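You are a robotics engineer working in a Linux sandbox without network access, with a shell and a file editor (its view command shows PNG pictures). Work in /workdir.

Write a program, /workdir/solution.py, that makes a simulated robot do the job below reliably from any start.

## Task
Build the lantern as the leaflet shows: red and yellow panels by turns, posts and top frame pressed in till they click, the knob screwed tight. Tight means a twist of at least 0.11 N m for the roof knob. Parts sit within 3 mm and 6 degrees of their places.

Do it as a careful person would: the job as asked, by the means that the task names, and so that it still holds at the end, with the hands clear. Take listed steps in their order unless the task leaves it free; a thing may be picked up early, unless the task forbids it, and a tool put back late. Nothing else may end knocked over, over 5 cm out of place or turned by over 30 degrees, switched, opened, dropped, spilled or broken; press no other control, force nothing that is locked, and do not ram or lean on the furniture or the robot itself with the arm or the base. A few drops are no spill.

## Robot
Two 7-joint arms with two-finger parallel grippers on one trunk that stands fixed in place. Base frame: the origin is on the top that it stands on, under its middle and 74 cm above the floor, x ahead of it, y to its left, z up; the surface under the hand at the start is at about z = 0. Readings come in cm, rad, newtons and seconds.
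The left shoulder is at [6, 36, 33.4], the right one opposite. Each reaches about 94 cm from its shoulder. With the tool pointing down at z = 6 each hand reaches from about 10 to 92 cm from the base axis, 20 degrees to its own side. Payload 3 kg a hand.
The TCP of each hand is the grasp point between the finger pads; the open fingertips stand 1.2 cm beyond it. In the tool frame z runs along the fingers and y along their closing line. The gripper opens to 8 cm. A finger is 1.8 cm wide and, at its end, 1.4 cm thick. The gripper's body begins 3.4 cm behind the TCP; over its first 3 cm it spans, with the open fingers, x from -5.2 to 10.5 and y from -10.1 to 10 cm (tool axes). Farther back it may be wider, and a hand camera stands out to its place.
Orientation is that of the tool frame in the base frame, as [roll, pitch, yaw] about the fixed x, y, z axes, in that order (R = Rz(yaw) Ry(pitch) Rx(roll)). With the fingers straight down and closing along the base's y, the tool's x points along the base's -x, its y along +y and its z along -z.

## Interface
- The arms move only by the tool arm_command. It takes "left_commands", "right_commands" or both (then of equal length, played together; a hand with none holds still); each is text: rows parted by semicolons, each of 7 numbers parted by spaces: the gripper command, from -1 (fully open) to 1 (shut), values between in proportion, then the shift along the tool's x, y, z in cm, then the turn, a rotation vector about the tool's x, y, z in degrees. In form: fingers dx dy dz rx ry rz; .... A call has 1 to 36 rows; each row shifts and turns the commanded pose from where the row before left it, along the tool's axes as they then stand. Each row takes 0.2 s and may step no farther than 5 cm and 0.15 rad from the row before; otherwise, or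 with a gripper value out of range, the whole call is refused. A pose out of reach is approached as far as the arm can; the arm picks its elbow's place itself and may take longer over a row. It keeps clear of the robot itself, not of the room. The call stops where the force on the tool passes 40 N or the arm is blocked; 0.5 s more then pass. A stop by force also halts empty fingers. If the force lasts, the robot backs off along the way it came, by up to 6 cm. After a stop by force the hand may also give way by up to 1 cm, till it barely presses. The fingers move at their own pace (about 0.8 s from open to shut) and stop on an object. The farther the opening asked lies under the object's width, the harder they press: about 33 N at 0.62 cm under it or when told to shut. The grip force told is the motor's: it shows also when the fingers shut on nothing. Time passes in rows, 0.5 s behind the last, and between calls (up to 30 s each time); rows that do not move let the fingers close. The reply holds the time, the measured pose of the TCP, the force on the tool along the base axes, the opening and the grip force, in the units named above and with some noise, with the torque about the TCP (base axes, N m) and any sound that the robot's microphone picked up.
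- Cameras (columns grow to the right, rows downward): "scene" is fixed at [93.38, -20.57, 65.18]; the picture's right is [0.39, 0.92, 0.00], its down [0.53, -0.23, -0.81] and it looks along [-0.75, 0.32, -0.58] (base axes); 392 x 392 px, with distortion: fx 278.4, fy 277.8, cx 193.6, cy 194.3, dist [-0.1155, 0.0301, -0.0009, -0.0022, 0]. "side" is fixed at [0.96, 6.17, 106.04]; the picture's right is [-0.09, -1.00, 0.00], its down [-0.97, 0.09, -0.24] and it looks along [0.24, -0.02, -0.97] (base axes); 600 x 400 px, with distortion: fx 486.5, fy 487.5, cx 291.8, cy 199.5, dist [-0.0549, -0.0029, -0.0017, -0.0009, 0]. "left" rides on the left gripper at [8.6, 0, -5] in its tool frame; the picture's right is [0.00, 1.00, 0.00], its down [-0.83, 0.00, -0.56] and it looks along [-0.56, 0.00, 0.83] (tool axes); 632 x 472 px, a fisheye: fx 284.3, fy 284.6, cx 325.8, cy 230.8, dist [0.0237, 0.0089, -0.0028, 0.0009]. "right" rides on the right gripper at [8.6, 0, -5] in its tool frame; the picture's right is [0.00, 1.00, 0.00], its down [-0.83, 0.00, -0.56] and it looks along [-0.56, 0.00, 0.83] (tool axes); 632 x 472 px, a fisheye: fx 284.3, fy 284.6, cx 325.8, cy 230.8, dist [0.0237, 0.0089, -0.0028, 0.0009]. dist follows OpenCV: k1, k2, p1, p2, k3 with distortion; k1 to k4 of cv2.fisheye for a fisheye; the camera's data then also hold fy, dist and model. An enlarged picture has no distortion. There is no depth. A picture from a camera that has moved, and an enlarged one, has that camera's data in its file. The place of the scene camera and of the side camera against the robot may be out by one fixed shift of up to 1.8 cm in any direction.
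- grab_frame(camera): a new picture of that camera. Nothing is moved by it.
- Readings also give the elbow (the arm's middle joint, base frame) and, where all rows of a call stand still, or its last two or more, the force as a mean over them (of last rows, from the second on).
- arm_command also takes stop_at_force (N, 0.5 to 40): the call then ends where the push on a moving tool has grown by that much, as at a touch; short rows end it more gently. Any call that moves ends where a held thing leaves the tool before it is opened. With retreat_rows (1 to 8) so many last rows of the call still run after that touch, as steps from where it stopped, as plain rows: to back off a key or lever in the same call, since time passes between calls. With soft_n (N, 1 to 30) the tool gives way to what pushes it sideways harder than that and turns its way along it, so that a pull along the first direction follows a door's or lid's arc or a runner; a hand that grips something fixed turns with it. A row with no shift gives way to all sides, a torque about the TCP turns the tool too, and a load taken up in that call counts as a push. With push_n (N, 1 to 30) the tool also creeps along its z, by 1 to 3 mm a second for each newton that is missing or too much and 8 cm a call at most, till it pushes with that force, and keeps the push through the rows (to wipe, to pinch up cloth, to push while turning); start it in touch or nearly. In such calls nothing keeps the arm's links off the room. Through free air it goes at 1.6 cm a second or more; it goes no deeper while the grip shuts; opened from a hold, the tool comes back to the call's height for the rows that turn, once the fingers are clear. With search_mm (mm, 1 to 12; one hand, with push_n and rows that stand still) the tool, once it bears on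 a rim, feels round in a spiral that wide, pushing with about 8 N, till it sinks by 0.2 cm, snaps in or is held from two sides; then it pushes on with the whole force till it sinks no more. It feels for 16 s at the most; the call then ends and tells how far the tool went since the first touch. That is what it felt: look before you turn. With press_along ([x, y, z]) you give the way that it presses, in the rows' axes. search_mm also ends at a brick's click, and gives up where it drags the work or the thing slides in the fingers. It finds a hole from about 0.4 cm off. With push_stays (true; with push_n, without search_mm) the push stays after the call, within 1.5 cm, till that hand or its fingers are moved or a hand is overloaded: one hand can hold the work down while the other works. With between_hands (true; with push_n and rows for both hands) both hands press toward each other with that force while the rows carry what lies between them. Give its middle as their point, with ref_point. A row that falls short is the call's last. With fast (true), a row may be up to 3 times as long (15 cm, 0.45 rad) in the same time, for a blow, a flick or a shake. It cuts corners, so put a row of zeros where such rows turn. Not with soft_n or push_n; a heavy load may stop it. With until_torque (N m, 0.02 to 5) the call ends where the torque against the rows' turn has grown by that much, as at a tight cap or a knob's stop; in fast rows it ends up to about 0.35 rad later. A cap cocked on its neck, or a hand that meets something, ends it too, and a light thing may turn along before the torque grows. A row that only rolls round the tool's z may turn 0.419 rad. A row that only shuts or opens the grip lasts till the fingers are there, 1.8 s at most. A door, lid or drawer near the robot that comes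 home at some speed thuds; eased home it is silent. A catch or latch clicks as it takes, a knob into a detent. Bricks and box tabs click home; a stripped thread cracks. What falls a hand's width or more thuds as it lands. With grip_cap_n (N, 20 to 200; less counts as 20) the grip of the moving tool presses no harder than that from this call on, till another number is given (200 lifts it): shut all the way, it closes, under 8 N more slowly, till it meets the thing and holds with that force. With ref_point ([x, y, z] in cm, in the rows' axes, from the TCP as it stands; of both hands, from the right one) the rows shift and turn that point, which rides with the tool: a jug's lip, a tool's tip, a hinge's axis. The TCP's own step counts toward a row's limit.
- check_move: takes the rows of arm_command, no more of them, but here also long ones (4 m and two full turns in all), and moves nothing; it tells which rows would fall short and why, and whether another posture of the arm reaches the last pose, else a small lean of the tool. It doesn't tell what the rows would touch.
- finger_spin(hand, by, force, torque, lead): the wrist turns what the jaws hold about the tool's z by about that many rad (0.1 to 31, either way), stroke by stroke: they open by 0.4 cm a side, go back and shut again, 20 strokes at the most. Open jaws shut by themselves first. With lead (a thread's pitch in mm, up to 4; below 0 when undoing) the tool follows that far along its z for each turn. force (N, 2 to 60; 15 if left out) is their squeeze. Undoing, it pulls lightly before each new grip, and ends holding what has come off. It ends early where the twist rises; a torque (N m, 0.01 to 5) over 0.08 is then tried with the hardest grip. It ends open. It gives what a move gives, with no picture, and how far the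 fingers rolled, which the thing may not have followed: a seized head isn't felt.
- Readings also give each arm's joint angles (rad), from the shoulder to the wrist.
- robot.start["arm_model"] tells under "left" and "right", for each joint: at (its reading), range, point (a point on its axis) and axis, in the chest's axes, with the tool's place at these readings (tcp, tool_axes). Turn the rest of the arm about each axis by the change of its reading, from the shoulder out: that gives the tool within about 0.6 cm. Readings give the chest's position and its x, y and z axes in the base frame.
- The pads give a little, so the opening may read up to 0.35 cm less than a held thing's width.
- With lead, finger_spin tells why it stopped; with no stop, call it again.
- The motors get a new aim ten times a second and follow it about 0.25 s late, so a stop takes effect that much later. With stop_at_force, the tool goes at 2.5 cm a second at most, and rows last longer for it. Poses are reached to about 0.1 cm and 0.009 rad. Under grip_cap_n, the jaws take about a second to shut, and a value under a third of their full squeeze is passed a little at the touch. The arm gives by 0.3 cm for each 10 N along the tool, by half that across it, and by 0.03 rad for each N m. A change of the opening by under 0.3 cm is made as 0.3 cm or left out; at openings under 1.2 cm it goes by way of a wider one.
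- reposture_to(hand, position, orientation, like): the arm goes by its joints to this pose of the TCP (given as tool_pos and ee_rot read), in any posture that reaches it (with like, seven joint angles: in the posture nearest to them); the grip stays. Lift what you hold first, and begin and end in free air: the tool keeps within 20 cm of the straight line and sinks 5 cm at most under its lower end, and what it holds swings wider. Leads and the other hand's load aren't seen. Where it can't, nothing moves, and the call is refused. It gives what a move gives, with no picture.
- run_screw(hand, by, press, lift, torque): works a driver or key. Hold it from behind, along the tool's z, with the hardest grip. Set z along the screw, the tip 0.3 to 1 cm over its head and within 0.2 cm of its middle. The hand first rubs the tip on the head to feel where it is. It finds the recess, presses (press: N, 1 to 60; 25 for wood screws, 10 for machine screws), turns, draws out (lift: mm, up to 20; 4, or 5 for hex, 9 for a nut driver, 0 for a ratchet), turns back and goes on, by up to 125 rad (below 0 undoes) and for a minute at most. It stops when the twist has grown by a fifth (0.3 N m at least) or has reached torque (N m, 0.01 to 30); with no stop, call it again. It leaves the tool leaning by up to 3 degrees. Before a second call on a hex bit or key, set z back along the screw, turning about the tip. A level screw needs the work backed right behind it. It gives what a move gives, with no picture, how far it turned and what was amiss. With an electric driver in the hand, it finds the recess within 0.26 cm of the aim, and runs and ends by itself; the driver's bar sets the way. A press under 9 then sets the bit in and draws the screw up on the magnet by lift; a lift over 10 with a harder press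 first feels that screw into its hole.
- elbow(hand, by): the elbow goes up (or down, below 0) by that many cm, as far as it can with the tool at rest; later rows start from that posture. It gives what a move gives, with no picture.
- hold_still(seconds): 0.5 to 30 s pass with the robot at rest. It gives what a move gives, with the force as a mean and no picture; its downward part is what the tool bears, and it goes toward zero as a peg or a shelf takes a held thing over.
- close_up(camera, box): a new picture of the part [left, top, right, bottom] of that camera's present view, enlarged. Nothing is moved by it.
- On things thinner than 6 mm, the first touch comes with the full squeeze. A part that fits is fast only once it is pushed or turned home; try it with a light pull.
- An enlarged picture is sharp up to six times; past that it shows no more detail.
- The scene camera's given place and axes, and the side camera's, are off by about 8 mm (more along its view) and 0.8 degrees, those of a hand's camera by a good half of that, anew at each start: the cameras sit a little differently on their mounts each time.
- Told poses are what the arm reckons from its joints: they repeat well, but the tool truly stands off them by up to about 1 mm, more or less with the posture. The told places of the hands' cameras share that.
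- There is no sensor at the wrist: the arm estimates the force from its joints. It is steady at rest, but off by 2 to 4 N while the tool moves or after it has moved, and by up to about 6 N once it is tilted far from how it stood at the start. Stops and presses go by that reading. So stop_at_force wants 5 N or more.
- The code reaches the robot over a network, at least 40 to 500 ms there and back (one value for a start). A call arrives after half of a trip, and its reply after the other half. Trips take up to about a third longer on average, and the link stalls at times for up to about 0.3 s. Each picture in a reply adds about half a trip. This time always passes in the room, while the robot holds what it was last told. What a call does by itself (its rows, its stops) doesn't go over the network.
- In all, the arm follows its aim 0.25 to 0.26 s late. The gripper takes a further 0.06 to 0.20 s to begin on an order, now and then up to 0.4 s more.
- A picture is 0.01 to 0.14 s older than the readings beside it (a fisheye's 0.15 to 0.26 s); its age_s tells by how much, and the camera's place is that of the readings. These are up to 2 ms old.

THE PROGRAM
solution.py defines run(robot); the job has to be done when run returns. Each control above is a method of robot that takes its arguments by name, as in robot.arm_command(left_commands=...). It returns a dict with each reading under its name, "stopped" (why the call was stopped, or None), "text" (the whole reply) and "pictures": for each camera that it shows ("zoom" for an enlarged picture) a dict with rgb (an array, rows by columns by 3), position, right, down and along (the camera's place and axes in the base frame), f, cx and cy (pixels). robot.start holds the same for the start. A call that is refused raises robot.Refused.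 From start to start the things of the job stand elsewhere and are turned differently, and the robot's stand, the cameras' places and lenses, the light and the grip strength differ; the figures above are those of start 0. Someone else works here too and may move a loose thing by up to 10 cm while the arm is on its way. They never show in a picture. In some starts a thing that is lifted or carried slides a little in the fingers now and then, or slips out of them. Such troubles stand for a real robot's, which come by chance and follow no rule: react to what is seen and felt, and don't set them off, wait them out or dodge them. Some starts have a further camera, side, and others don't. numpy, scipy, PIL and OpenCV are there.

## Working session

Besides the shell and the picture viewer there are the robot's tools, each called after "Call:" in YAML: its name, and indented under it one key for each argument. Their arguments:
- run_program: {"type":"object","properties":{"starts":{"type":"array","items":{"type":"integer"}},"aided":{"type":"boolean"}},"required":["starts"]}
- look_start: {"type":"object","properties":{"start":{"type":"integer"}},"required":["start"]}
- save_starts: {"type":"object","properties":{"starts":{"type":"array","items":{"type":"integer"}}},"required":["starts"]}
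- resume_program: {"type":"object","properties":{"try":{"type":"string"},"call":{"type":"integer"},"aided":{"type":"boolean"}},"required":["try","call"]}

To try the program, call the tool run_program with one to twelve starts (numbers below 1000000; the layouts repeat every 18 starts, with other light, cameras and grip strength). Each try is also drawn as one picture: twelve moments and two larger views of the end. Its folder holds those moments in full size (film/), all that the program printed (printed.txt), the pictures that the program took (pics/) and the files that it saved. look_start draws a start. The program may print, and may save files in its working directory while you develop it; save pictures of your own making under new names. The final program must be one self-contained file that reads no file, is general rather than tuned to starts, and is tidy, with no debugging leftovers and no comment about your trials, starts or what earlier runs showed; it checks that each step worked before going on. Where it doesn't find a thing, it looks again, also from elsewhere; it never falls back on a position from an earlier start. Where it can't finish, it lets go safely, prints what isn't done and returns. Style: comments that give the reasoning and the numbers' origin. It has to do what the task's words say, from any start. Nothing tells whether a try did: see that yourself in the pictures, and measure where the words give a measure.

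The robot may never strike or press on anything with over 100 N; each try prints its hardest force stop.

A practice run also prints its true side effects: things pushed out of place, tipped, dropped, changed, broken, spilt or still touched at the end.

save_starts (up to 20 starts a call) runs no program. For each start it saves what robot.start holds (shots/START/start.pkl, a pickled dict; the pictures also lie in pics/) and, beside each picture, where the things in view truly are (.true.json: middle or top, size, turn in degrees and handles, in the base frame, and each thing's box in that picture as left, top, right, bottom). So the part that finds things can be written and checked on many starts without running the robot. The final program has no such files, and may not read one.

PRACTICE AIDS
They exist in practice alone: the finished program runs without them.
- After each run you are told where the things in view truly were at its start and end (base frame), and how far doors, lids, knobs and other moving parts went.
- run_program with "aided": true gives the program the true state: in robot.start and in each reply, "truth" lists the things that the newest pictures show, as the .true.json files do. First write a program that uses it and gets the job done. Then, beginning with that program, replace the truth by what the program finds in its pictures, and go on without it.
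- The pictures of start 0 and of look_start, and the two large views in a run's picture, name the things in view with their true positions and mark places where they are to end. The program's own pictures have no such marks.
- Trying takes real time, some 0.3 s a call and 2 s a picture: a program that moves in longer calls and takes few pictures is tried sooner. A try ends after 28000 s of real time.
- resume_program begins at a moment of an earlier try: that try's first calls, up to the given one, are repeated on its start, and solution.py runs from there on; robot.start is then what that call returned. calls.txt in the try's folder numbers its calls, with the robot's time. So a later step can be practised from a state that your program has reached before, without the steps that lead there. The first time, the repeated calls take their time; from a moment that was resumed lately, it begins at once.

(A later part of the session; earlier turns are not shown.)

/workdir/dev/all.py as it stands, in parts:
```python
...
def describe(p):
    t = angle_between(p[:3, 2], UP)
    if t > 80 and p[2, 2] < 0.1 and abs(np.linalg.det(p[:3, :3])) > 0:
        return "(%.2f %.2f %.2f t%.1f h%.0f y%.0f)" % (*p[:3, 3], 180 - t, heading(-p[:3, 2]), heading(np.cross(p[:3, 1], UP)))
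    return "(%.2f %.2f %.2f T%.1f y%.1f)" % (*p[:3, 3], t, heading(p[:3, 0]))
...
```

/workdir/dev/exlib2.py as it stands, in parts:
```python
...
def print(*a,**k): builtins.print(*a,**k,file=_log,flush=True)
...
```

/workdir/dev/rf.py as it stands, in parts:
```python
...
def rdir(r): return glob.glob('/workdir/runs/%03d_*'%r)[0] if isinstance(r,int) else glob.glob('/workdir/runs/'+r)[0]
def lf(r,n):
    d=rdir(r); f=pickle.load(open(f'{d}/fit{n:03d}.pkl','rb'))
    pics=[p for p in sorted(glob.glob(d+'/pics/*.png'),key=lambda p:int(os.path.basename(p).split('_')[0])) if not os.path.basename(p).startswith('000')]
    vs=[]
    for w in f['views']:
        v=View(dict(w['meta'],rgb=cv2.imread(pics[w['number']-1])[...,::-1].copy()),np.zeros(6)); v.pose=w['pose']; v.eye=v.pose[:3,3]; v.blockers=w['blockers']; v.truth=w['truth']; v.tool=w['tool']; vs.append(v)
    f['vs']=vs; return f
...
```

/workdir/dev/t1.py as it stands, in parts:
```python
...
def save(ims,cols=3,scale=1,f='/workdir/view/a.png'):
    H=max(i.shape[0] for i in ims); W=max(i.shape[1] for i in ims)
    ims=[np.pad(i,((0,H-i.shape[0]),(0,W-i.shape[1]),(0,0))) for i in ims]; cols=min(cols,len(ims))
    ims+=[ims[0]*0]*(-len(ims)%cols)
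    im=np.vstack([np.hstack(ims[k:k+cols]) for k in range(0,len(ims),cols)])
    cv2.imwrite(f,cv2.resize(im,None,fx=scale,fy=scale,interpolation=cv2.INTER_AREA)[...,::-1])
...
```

View /workdir/view/a.png

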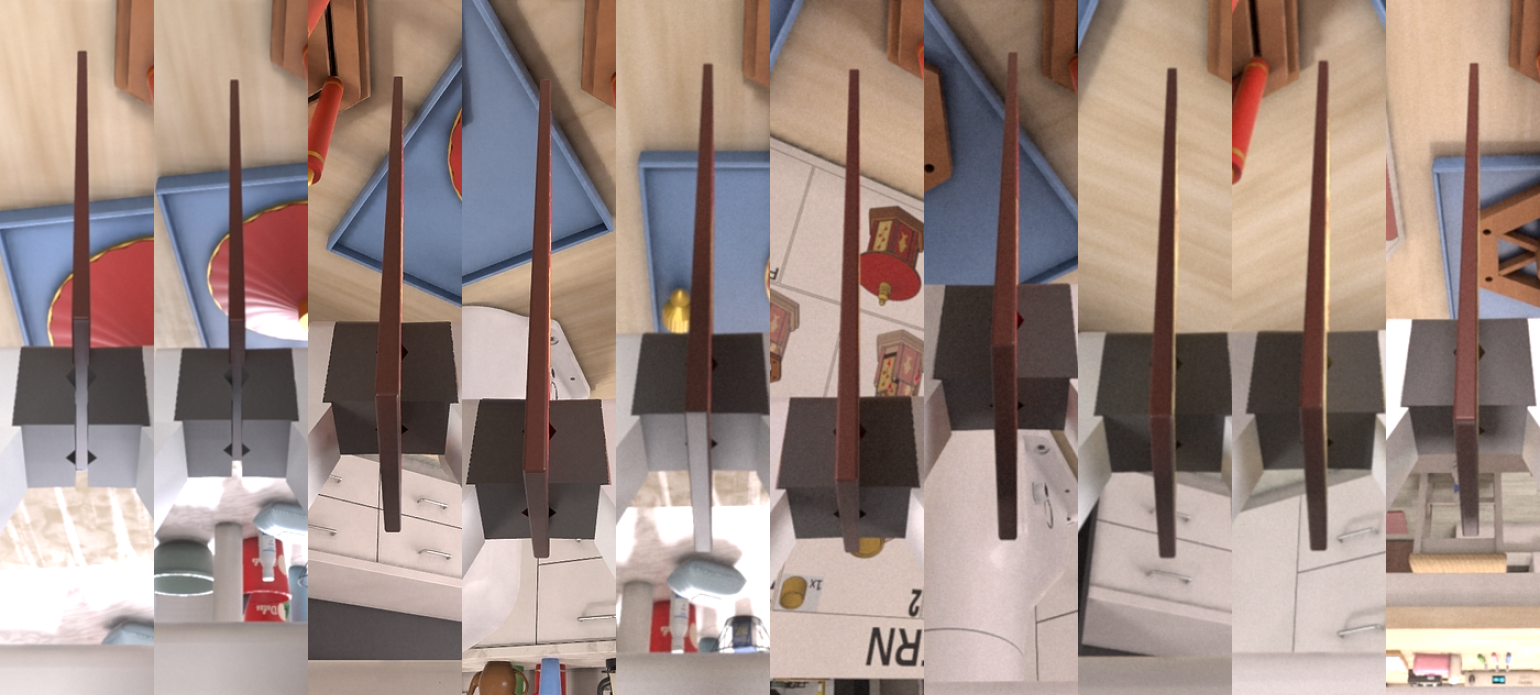

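```bash
cd /workdir; cat > /tmp/a.py <<'E'
exec(open('/workdir/dev/rf.py').read())
ims=[]
for r,n in (('031_start45',57),('031_start50',65)):
    f=lf(r,n); d=rdir(r)
    pics=[p for p in sorted(glob.glob(d+'/pics/*.png'),key=lambda p:int(os.path.basename(p).split('_')[0])) if not os.path.basename(p).startswith('000')]
    for w in f['views']:
        print(w['number'],describe(w['tool']))
        for k in (2,1): ims.append(cv2.imread(pics[w['number']-k])[...,::-1])
ims.append(cv2.imread(rdir('031_start45')+'/fit048.jpg')[...,::-1]); ims.append(cv2.imread(rdir('031_start45')+'/fit051.jpg')[...,::-1])
save(ims,4,0.6)
E
python3 /tmp/a.py
```

```text
67 (33.50 40.35 20.30 t44.8 h0 y-0)
69 (19.42 54.20 20.25 t44.9 h90 y90)
65 (24.54 -6.23 18.82 t20.0 h150 y150)
67 (20.04 -8.86 19.45 t14.8 h-180 y0)
```

View /workdir/view/a.png

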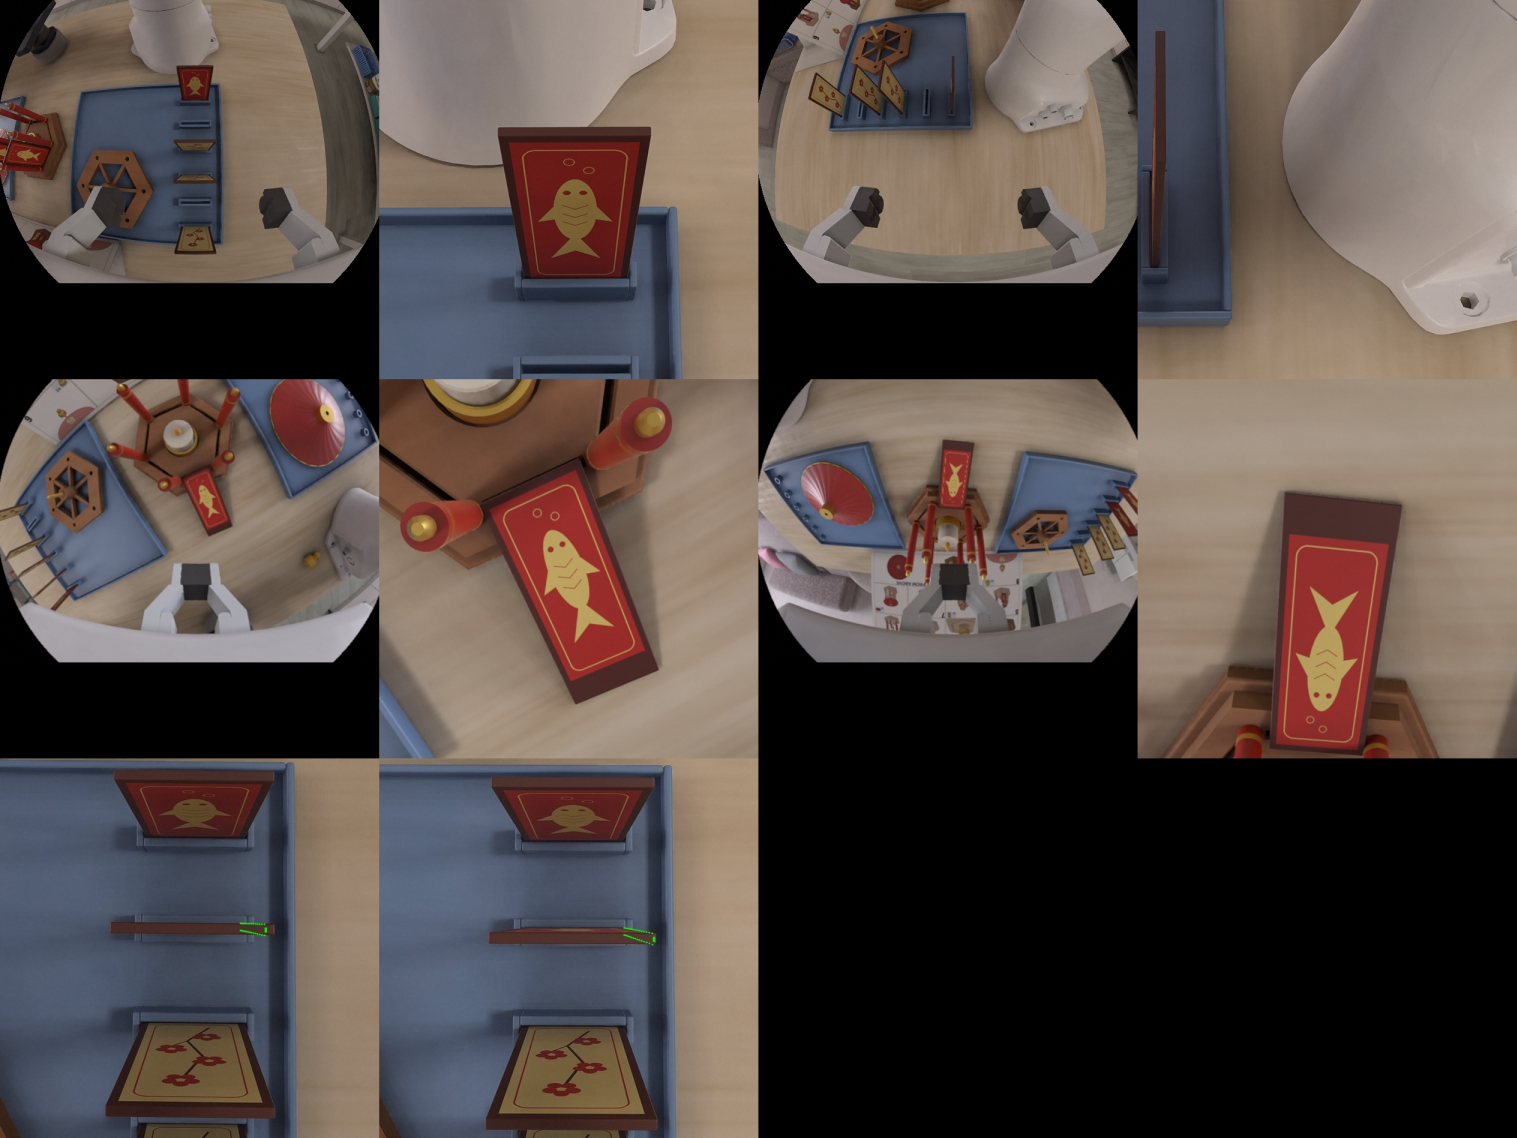

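```bash
cd /workdir; wc -l src/*; ls; ls dev; nproc; free -g
```

```text
    37 src/0_dev.txt
   121 src/1_geometry.py
   248 src/2_vision.py
   263 src/3_kinds.py
   211 src/4_finding.py
   264 src/5_arm.py
   305 src/6_planner.py
   524 src/7_job.py
  1973 total
dev
pics
runs
shots
solution.py
src
src_bak1
start0
view
all.py
build.py
cal.pkl
collect.py
exlib.py
exlib2.py
geo.py
kin.py
lg.py
lg.sh
m1.py
m2.py
m3.py
m4.py
m5.py
m6.py
m7.py
m8.py
m9.py
mont.py
mount0r.npy
mount16l.npy
mount16r.npy
probe1.txt
rf.py
stops.pkl
t1.py
t2.py
t3.py
t4.py
t5.py
t6.py
t7.py
t8.py
t9.py
truth.pkl
truth.py
v1.py
v2.py
v3.py
worlds.pkl
2
               total        used        free      shared  buff/cache   available
Mem:               3           0           3           0           0           3
Swap:              0           0           0
```

```bash
cd /workdir; cat src/0_dev.txt; cat src/1_geometry*; cat src/2_vision*
```

```text
import pickle as _pickle, time as _time
_LOG = open("log.txt", "w"); _T0 = _time.time(); _N = [0]; _FITS = []
np.set_printoptions(precision=3, suppress=True, linewidth=200)
def note(*a):
    print("%4.0f" % (_time.time() - _T0), *[round(float(v), 3) if isinstance(v, (float, np.floating)) else v for v in a], file=_LOG, flush=True)
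def describe(p):
    t = angle_between(p[:3, 2], UP)
    if t > 80 and p[2, 2] < 0.1 and abs(np.linalg.det(p[:3, :3])) > 0:
        return "(%.2f %.2f %.2f t%.1f h%.0f y%.0f)" % (*p[:3, 3], 180 - t, heading(-p[:3, 2]), heading(np.cross(p[:3, 1], UP)))
    return "(%.2f %.2f %.2f T%.1f y%.1f)" % (*p[:3, 3], t, heading(p[:3, 0]))
def overlay(kind, prior, pose, fit, views, sigma, spheres, tag=""):
    _N[0] += 1
    note("  fit#%d" % _N[0], kind.name, tag, describe(pose), "step", fit.step[:3].round(2), np.degrees(fit.step[3:6]).round(1), "share %.2f n%d" % (fit.share, fit.count), "dbt", fit.doubt[:3].round(2))
    ims = []
    for v in views:
        im = v.picture["rgb"].copy()
        e = kind.outline(apply(inverse(pose), v.eye[None])[0]); P = apply(pose, e.points)
        for p, h in zip(v.project(P), hidden(v.eye, P, np.vstack([spheres, v.blockers]))):
            if abs(p).max() < 3000: cv2.circle(im, tuple(int(a) for a in p * 16), 14, (255, 0, 255) if h else (0, 255, 0), -1, cv2.LINE_AA, 4)
        ims.append(im)
    cv2.imwrite("fit%03d.jpg" % _N[0], np.hstack(ims)[..., ::-1], [cv2.IMWRITE_JPEG_QUALITY, 85])
    _FITS.append(dict(n=_N[0], kind=kind.name, tag=tag, prior=prior, pose=pose, sigma=sigma, spheres=spheres.astype(np.float32),
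                      parts=[(k.name, s) for k, s in getattr(kind, "parts", [])],
                      views=[dict(number=v.number, pose=v.pose, told=v.told, blockers=v.blockers.astype(np.float32), truth=v.truth, tool=v.tool, meta={k: x for k, x in v.picture.items() if k != "rgb"}) for v in views]))
    _pickle.dump(_FITS[-1], open("fit%03d.pkl" % _N[0], "wb"))
    t = views[-1].truth
    if t and tag == "" and kind.name == "lantern": note("      lean", [(o["name"][:4], o["tilt"]) for o in t if "panel" in o["name"] and length(np.array(o["centre"][:2]) - pose[:2, 3]) < 7], [(o["centre"], o["yaw"]) for o in t if "base" in o["name"]])
    if t and kind.name != "lantern":
        m = apply(pose, np.array([[0, 0, {"post": 6.05, "candle": 3.5, "candle holder": 1.4, "base": 1.2, "roof": 2.3, "knob": 1.9, "top frame": 3.4}.get(kind.name, 5.5)]]))[0]
        b = min(t, key=lambda o: length(np.array(o["centre"]) - m))
        note("      truth", b["name"], "err", (m - b["centre"]).round(2), "tilt", b["tilt"], "yaw", b["yaw"])
def checkpoint(b):
    t = b.table
    _pickle.dump(dict(things=[(x.kind.name, x.pose.tolist(), bool(x.known), x.set_down) for x in t.things], parts=[(k.name, p.tolist()) for k, p in t.lantern.kind.parts],
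                      stands={k.name: np.array(v).tolist() for k, v in t.stands.items()}, arms=[(a.mount.tolist(), a.table.tolist(), a.fingers, a in b.planner.busy) for a in b.arms],
                      readings={k: np.array(v).tolist() for k, v in b.link.readings.items() if k.startswith(("left_", "right_", "clock"))}, count=b.link.count), open("cp%04d.pkl" % b.link.count, "wb"))
"""Builds the hexagonal lantern in the leaflet's order.

    holder, candle, six posts, three red panels, three yellow panels, top frame, roof, knob

Every part goes through the same cycle: find it, measure it from close by, choose an arm and a grip
that suit both the pick and the place, measure it again in the fingers, lower it by feel and check
that it sits. A part that no single grip can bring home is first set down where a better grip is
possible. All seeing is done with the two hand cameras, which are calibrated on the lantern's base.

Lengths are in cm, angles in degrees unless said otherwise, and poses are 4 x 4 matrices.
"""
import heapq
import itertools
from collections import namedtuple

import cv2
import numpy as np
from scipy.optimize import least_squares
from scipy.spatial.distance import cdist
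from scipy.spatial.transform import Rotation

RANDOM = np.random.default_rng(0)
UP = np.array([0.0, 0.0, 1.0])
inverse = np.linalg.inv


# ------------------------------------------------------------------------------------------------
# Poses
# ------------------------------------------------------------------------------------------------

def shift(x=0.0, y=0.0, z=0.0):
    pose = np.eye(4)
    pose[:3, 3] = x, y, z
    return pose


def turn(axis, degrees):
    """A turn about the axis "x", "y" or "z"."""
    i, j = {"x": (1, 2), "y": (2, 0), "z": (0, 1)}[axis]
    cos, sin = np.cos(np.radians(degrees)), np.sin(np.radians(degrees))
    pose = np.eye(4)
    pose[i, i], pose[i, j], pose[j, i], pose[j, j] = cos, -sin, sin, cos
    return pose


def apply(pose, points):
    """Points carried by one pose, or by each of a stack of poses."""
    return points @ np.swapaxes(pose[..., :3, :3], -1, -2) + pose[..., None, :3, 3]


def nudged(pose, step):
    """The pose shifted by step[:3] and turned about its own origin by step[3:] (rad), both in the
    outer frame's axes. A stack of steps gives a stack of poses."""
    step = np.asarray(step, float)
    out = np.broadcast_to(pose, step.shape[:-1] + (4, 4)).copy()
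    out[..., :3, :3] = Rotation.from_rotvec(step[..., 3:]).as_matrix() @ pose[:3, :3]
    out[..., :3, 3] += step[..., :3]
    return out


def step_between(start, end):
    """The step with which `nudged` turns one pose into the other."""
    rotation = Rotation.from_matrix(end[:3, :3] @ start[:3, :3].T)
    return np.r_[end[:3, 3] - start[:3, 3], rotation.as_rotvec()]


def subdivided(poses, distance, degrees):
    """The poses with so many put in between that no step is longer than the limits."""
    out = [poses[0]]
    for start, end in zip(poses, poses[1:]):
        step = step_between(start, end)
        count = 1 + int(max(length(step[:3]) / distance, np.degrees(length(step[3:])) / degrees))
        out += list(nudged(start, np.outer(np.arange(1, count + 1) / count, step)))
    return np.array(out)


def spread(across, up, tilt, yaw):
    """Standard deviations of a step: horizontal and vertical in cm, tilt and yaw in degrees."""
    return np.r_[across, across, up, np.radians([tilt, tilt, yaw])]


def length(vectors):
    return np.linalg.norm(vectors, axis=-1)


def unit(vectors):
    return vectors / (length(vectors)[..., None] + 1e-12)


def angle_between(a, b):
    return np.degrees(np.arccos(np.clip(unit(a) @ unit(b), -1, 1)))


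def heading(vector):
    return np.degrees(np.arctan2(vector[1], vector[0]))


def wrapped(degrees, period=360):
    return (degrees + period / 2) % period - period / 2


def circle(radius, height, count, phase=0.0):
    angles = np.radians(phase + np.arange(count) * 360 / count)
    return np.c_[radius * np.cos(angles), radius * np.sin(angles), np.full(count, float(height))]


def lattice(xs, ys, zs):
    return np.array(list(itertools.product(xs, ys, zs)), float)


def balls(points, radius):
    """Spheres as rows of x, y, z, radius. Obstacles and things that block a view are made of them."""
    return np.c_[points, np.full(len(points), radius)]


def moved_balls(pose, spheres):
    return np.c_[apply(pose, spheres[:, :3]), spheres[:, 3]]


NO_BALLS = np.zeros((0, 4))


# ------------------------------------------------------------------------------------------------
# Pictures, and fitting a part's edges to them
# ------------------------------------------------------------------------------------------------

class View:
    """One picture of a hand camera, whole (fisheye) or enlarged (pinhole)."""

    def __init__(self, picture, mount):
        self.picture = picture
        # The blur takes out the grain; the offset keeps colour ratios sane in black places.
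        self.rgb = cv2.GaussianBlur(picture["rgb"].astype(np.float32), (0, 0), 1.0) + 4
        axes = np.array([picture["right"], picture["down"], picture["along"]]).T
        self.told = shift(*picture["position"])
        self.told[:3, :3] = Rotation.from_matrix(axes).as_matrix()
        self.blockers = NO_BALLS        # parts of the robot that stand in the picture
        self.remount(mount)

    def remount(self, mount):
        """`mount` is the step from the told to the true camera pose, in the camera's own axes."""
        self.pose = self.told @ nudged(np.eye(4), mount)
        self.eye = self.pose[:3, 3]

    def pixels(self, local):
        """Where points given in the camera's frame show in the picture."""
        p = self.picture
        if p.get("model") == "fisheye":
            off_axis = np.hypot(local[..., 0], local[..., 1]) + 1e-9
            theta = np.arctan2(off_axis, local[..., 2])
            scale = theta * np.polyval([*p["dist"][::-1], 1], theta ** 2) / off_axis
        else:
            scale = 1 / np.maximum(local[..., 2], 1e-3)
        return np.stack([p["cx"] + p["f"] * local[..., 0] * scale,
                         p["cy"] + p.get("fy", p["f"]) * local[..., 1] * scale], -1)

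    def project(self, points):
        return self.pixels((points - self.eye) @ self.pose[:3, :3])

    def inside(self, pixels, border=4):
        size = np.array(self.rgb.shape[1::-1])
        return np.all((pixels > border) & (pixels < size - border), axis=-1)

    def usable(self, pixels):
        """Leaves out a whole picture's black corners and the palm, which fills it from row 410 on."""
        if self.picture.get("model") != "fisheye":
            return self.inside(pixels)
        centre = self.picture["cx"], self.picture["cy"]
        return self.inside(pixels) & (length(pixels - centre) < 300) & (pixels[..., 1] < 410)


def sample(image, pixels):
    """Interpolated values at a 2-D array of pixels. OpenCV takes at most 32767 rows at a time."""
    return np.concatenate([cv2.remap(image, part, None, cv2.INTER_LINEAR, borderMode=cv2.BORDER_REPLICATE)
                           for part in np.array_split(pixels.astype(np.float32), 1 + len(pixels) // 30000)])


def hidden(eye, points, spheres):
    """Which points lie behind one of the spheres, as seen from the eye."""
    rays, centres = points - eye, spheres[:, :3] - eye
    along = unit(rays) @ centres.T
    missed_by = (centres ** 2).sum(1) - along ** 2
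    in_front = (along > 0) & (along < length(rays)[:, None] - spheres[:, 3])
    return (in_front & (missed_by < spheres[:, 3] ** 2)).any(1)


# Points on a model's edges, the edge's direction there, the way across it, and the weights of
# red, green and blue whose sum rises that way.
Edges = namedtuple("Edges", "points along across contrast")

# Weights for the contrasts that occur. Each uses the colour that the inner side lacks the most.
OFF_GOLD = (-0.5, -0.5, 1.0)
OFF_RED = (-1.0, 1.0, 0.0)          # also off the red-brown wood
OFF_WARM = (-1.0, 0.0, 1.0)
OFF_DARK = (0.4, 0.4, 0.2)
ONTO_RED = (1.0, -1.0, 0.0)


def edges(points, along, across, contrast):
    return Edges(points, *(np.broadcast_to(np.asarray(v, float), points.shape)
                           for v in (along, across, contrast)))


def joined(parts):
    return Edges(*(np.vstack(column) for column in zip(*parts)))


def chosen(parts, keep):
    return Edges(*(column[keep] for column in parts))


def moved_edges(pose, parts):
    axes = pose[:3, :3].T
    return Edges(apply(pose, parts.points), parts.along @ axes, parts.across @ axes, parts.contrast)


def ring(radius, height, contrast, count=16):
    out = circle(1, 0, count)
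    return edges(circle(radius, height, count), np.cross(UP, out), out, contrast)


def line(start, end, across, contrast, count=8):
    start, end = np.array(start, float), np.array(end, float)
    return edges(np.linspace(start, end, count), unit(end - start), across, contrast)


def sixfold(*parts):
    return joined([moved_edges(turn("z", 60 * k), part) for k in range(6) for part in parts])


def silhouette(profile, eye, contrast, hexagon=False):
    """The outline of a turned solid, or of a hexagonal one with corners on its x axis, as seen from
    the eye. The profile lists (radius, height) from the bottom up."""
    radii, heights = np.array(profile, float).T
    if hexagon:
        parts = [sixfold(line([0.95 * r, 0.0866 * r, h], [0.55 * r, 0.7794 * r, h], UP, contrast))
                 for r, h in profile]
    else:
        parts = [ring(r, h, contrast, int(np.clip(24 * r, 12, 60))) for r, h in profile if r > 0.1]
        for (r0, h0), (r1, h1) in zip(profile, profile[1:]):
            # A cone's two outline generators are where a plane through the eye touches it.
            cosine = (r0 + (r1 - r0) * (eye[2] - h0) / (h1 - h0)) / (length(eye[:2]) + 1e-9)
            for side in (-1, 1) if abs(cosine) < 1 and h1 - h0 > 0.2 else ():
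                around = heading(eye) + side * np.degrees(np.arccos(cosine))
                low, high = circle(r0, h0, 1, around)[0], circle(r1, h1, 1, around)[0]
                parts.append(line(0.9 * low + 0.1 * high, 0.1 * low + 0.9 * high, UP, contrast,
                                  int(np.clip(3 * (h1 - h0), 3, 24))))
    points, along, _, weights = joined(parts)
    sight = unit(points - eye)
    across = unit(np.cross(along, sight))
    depths = np.sinh(np.linspace(-6, 6, 161)) * 0.05      # dense near the edge, out to 10 cm

    def strikes(side):
        ray = (points + side * across)[:, None] + sight[:, None] * depths[:, None]
        radius = length(ray[..., :2])
        if hexagon:
            radius = (ray @ circle(1 / 0.866, 0, 6, 30).T).max(-1)
        return (radius < np.interp(ray[..., 2], heights, radii, left=-1, right=-1)).any(1)

    # A candidate is on the outline if a ray just to one side strikes the solid and the other misses.
    ahead, behind = strikes(0.03), strikes(-0.03)
    return chosen(Edges(points, along, across * np.where(ahead, -1, 1)[:, None], weights), ahead != behind)


# step: the fitted parameters; doubt: their standard deviations; share: the part of the visible
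# model edges that the pictures confirm; count: how many edge points do so.
Fit = namedtuple("Fit", "step doubt share count")

EDGE_MIN = 0.06         # the least relative colour change that counts as an edge; grain gives 0.02
EDGE_NOISE = 3.0        # px; well above the scatter, as model errors are shared by many points


def edge_responses(view, pixels, normals, contrast, reach, signed):
    """How strongly each edge shows at offsets of -reach ... reach px along its normal."""
    offsets = np.arange(-reach - 1.5, reach + 1.51, 0.5)
    track = pixels[:, None] + offsets[:, None] * normals[:, None]
    beside = (normals[:, ::-1] * [-1, 1])[:, None]
    colours = sum(sample(view.rgb, track + k * beside) for k in (-2, 0, 2))
    # Dividing by the local mean makes the response independent of the light, while a step in it
    # stays symmetric, so that its middle is the edge.
    mean = cv2.blur(colours, (25, 1), borderType=cv2.BORDER_REPLICATE)[:, 3:-3]
    change = ((colours[:, 6:] - colours[:, :-6]) / mean * contrast[:, None]).sum(2)
    return change if signed else np.abs(change)


def best_basin(votes, slopes):
    """The parameters, in sigmas, that put the most edge points on their votes. A population narrows
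    in from coarse to fine; half of its steps slide a single edge far while the others stay put."""
    count, rows, centre = slopes.shape[1], np.arange(len(votes)), votes.shape[1] // 2
    slides = unit(slopes @ inverse(np.eye(count) + slopes.T @ slopes))
    elite = np.zeros((1, count))
    for scatter in 1.3 * 0.6 ** np.arange(12):
        slack = 2 * int(max(1.0, 0.3 * scatter * np.median(length(slopes)))) + 1
        widened = cv2.blur(cv2.dilate(votes, np.ones((1, slack))), (slack, 1))
        steps = np.vstack([scatter * RANDOM.normal(size=(600, count)),
                           1.3 * RANDOM.normal(size=(600, 1)) * RANDOM.choice(slides, 600)])
        tries = np.vstack([elite, RANDOM.choice(elite, len(steps)) + steps])
        columns = np.clip(np.rint(2 * tries @ slopes.T).astype(int) + centre, 0, 2 * centre)
        elite = tries[np.argsort(0.004 * (tries ** 2).sum(1) - widened[rows, columns].mean(1))[:20]]
    return elite[0]


def fit_edges(kind, views, placing, sigma, spheres=NO_BALLS):
    """Fits the parameters of `placing(step, view)`, the kind's pose in the view's camera frame.

    `sigma` tells how far each parameter may be off. A random search over that range finds the
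    basin, so that no edge is taken for its neighbour; Gauss-Newton rounds then finish."""
    count = len(sigma)

    def measure(scaled, reach):
        """Per edge point: its responses, and how far (px) one sigma of each parameter moves it."""
        responses, slopes = [], []
        for view in views:
            local = placing(scaled * sigma, view)
            model = kind.outline(inverse(local)[:3, 3])
            seen = view.inside(view.pixels(apply(local, model.points)))
            seen &= ~hidden(view.eye, apply(view.pose @ local, model.points), np.vstack([spheres, view.blockers]))
            if not seen.any():
                continue
            points, along, across, contrast = chosen(model, seen)
            pixels, ahead, outside = (view.pixels(apply(local, points + 0.01 * d))
                                      for d in (0, along, across))
            normals = unit((ahead - pixels)[:, ::-1] * [1, -1])
            normals *= np.sign(((outside - pixels) * normals).sum(1))[:, None]
            probes = np.array([placing((scaled + 0.01 * e) * sigma, view) for e in np.eye(count)])
            slopes.append(((view.pixels(apply(probes, points)) - pixels) * normals).sum(2).T / 0.01)
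            responses.append(edge_responses(view, pixels, normals, contrast, reach, kind.signed))
        return (np.vstack(responses), np.vstack(slopes)) if slopes else (None, None)

    scaled, reach = np.zeros(count), 90
    failure = Fit(scaled, sigma, 0.0, 0)
    responses, slopes = measure(scaled, reach)
    if responses is None:
        return failure
    scaled = best_basin(np.clip(responses / (4 * EDGE_MIN) - 0.2, 0, 1).astype(np.float32), slopes)
    for reach in (8, 5, 4, 3):
        responses, slopes = measure(scaled, reach)
        if responses is None:
            return failure
        offsets = np.arange(-reach, reach + 0.1, 0.5)
        peak = 1 + np.argmax((responses * np.exp(-0.5 * (offsets / reach) ** 2))[:, 1:-1], 1)
        before, top, after = (responses[np.arange(len(peak)), peak + k] for k in (-1, 0, 1))
        found = offsets[peak] + 0.5 * np.clip((before - after) / (2 * (before - 2 * top + after) - 1e-9), -1, 1)
        change = np.zeros(count)
        for _ in range(6):
            error = found - slopes @ change
            weight = (top > EDGE_MIN) / (1 + (error / (0.25 * reach)) ** 2) / EDGE_NOISE ** 2
            normal = slopes.T @ (weight[:, None] * slopes) + np.eye(count)
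            change = np.linalg.solve(normal, slopes.T @ (weight * found) - scaled)
        scaled = scaled + change
    good = (top > EDGE_MIN) & (np.abs(error) < 1.5)
    return Fit(scaled * sigma, np.sqrt(np.diag(inverse(normal))) * sigma, good.mean(), int(good.sum()))


def fit_pose(kind, pose, views, sigma, spheres=NO_BALLS):
    """The kind's pose near the given one that fits the views best, and the fit itself. The axes of
    `sigma` are level and turned with the part. An arm's true place is off by up to 0.1 cm with its
    posture, so each further view may shift by that much."""
    level = turn("z", heading(pose[:3, 0]))

    def stepped(step):
        return level @ nudged(level.T @ pose, step[:6])

    def placing(step, view):
        shifts = np.r_[0, 0, 0, step[6:]].reshape(-1, 3)
        return inverse(view.pose) @ shift(*shifts[views.index(view)]) @ stepped(step)

    fit = fit_edges(kind, views, placing, np.r_[sigma, np.full(3 * len(views) - 3, 0.1)], spheres)
    return stepped(fit.step), fit
```

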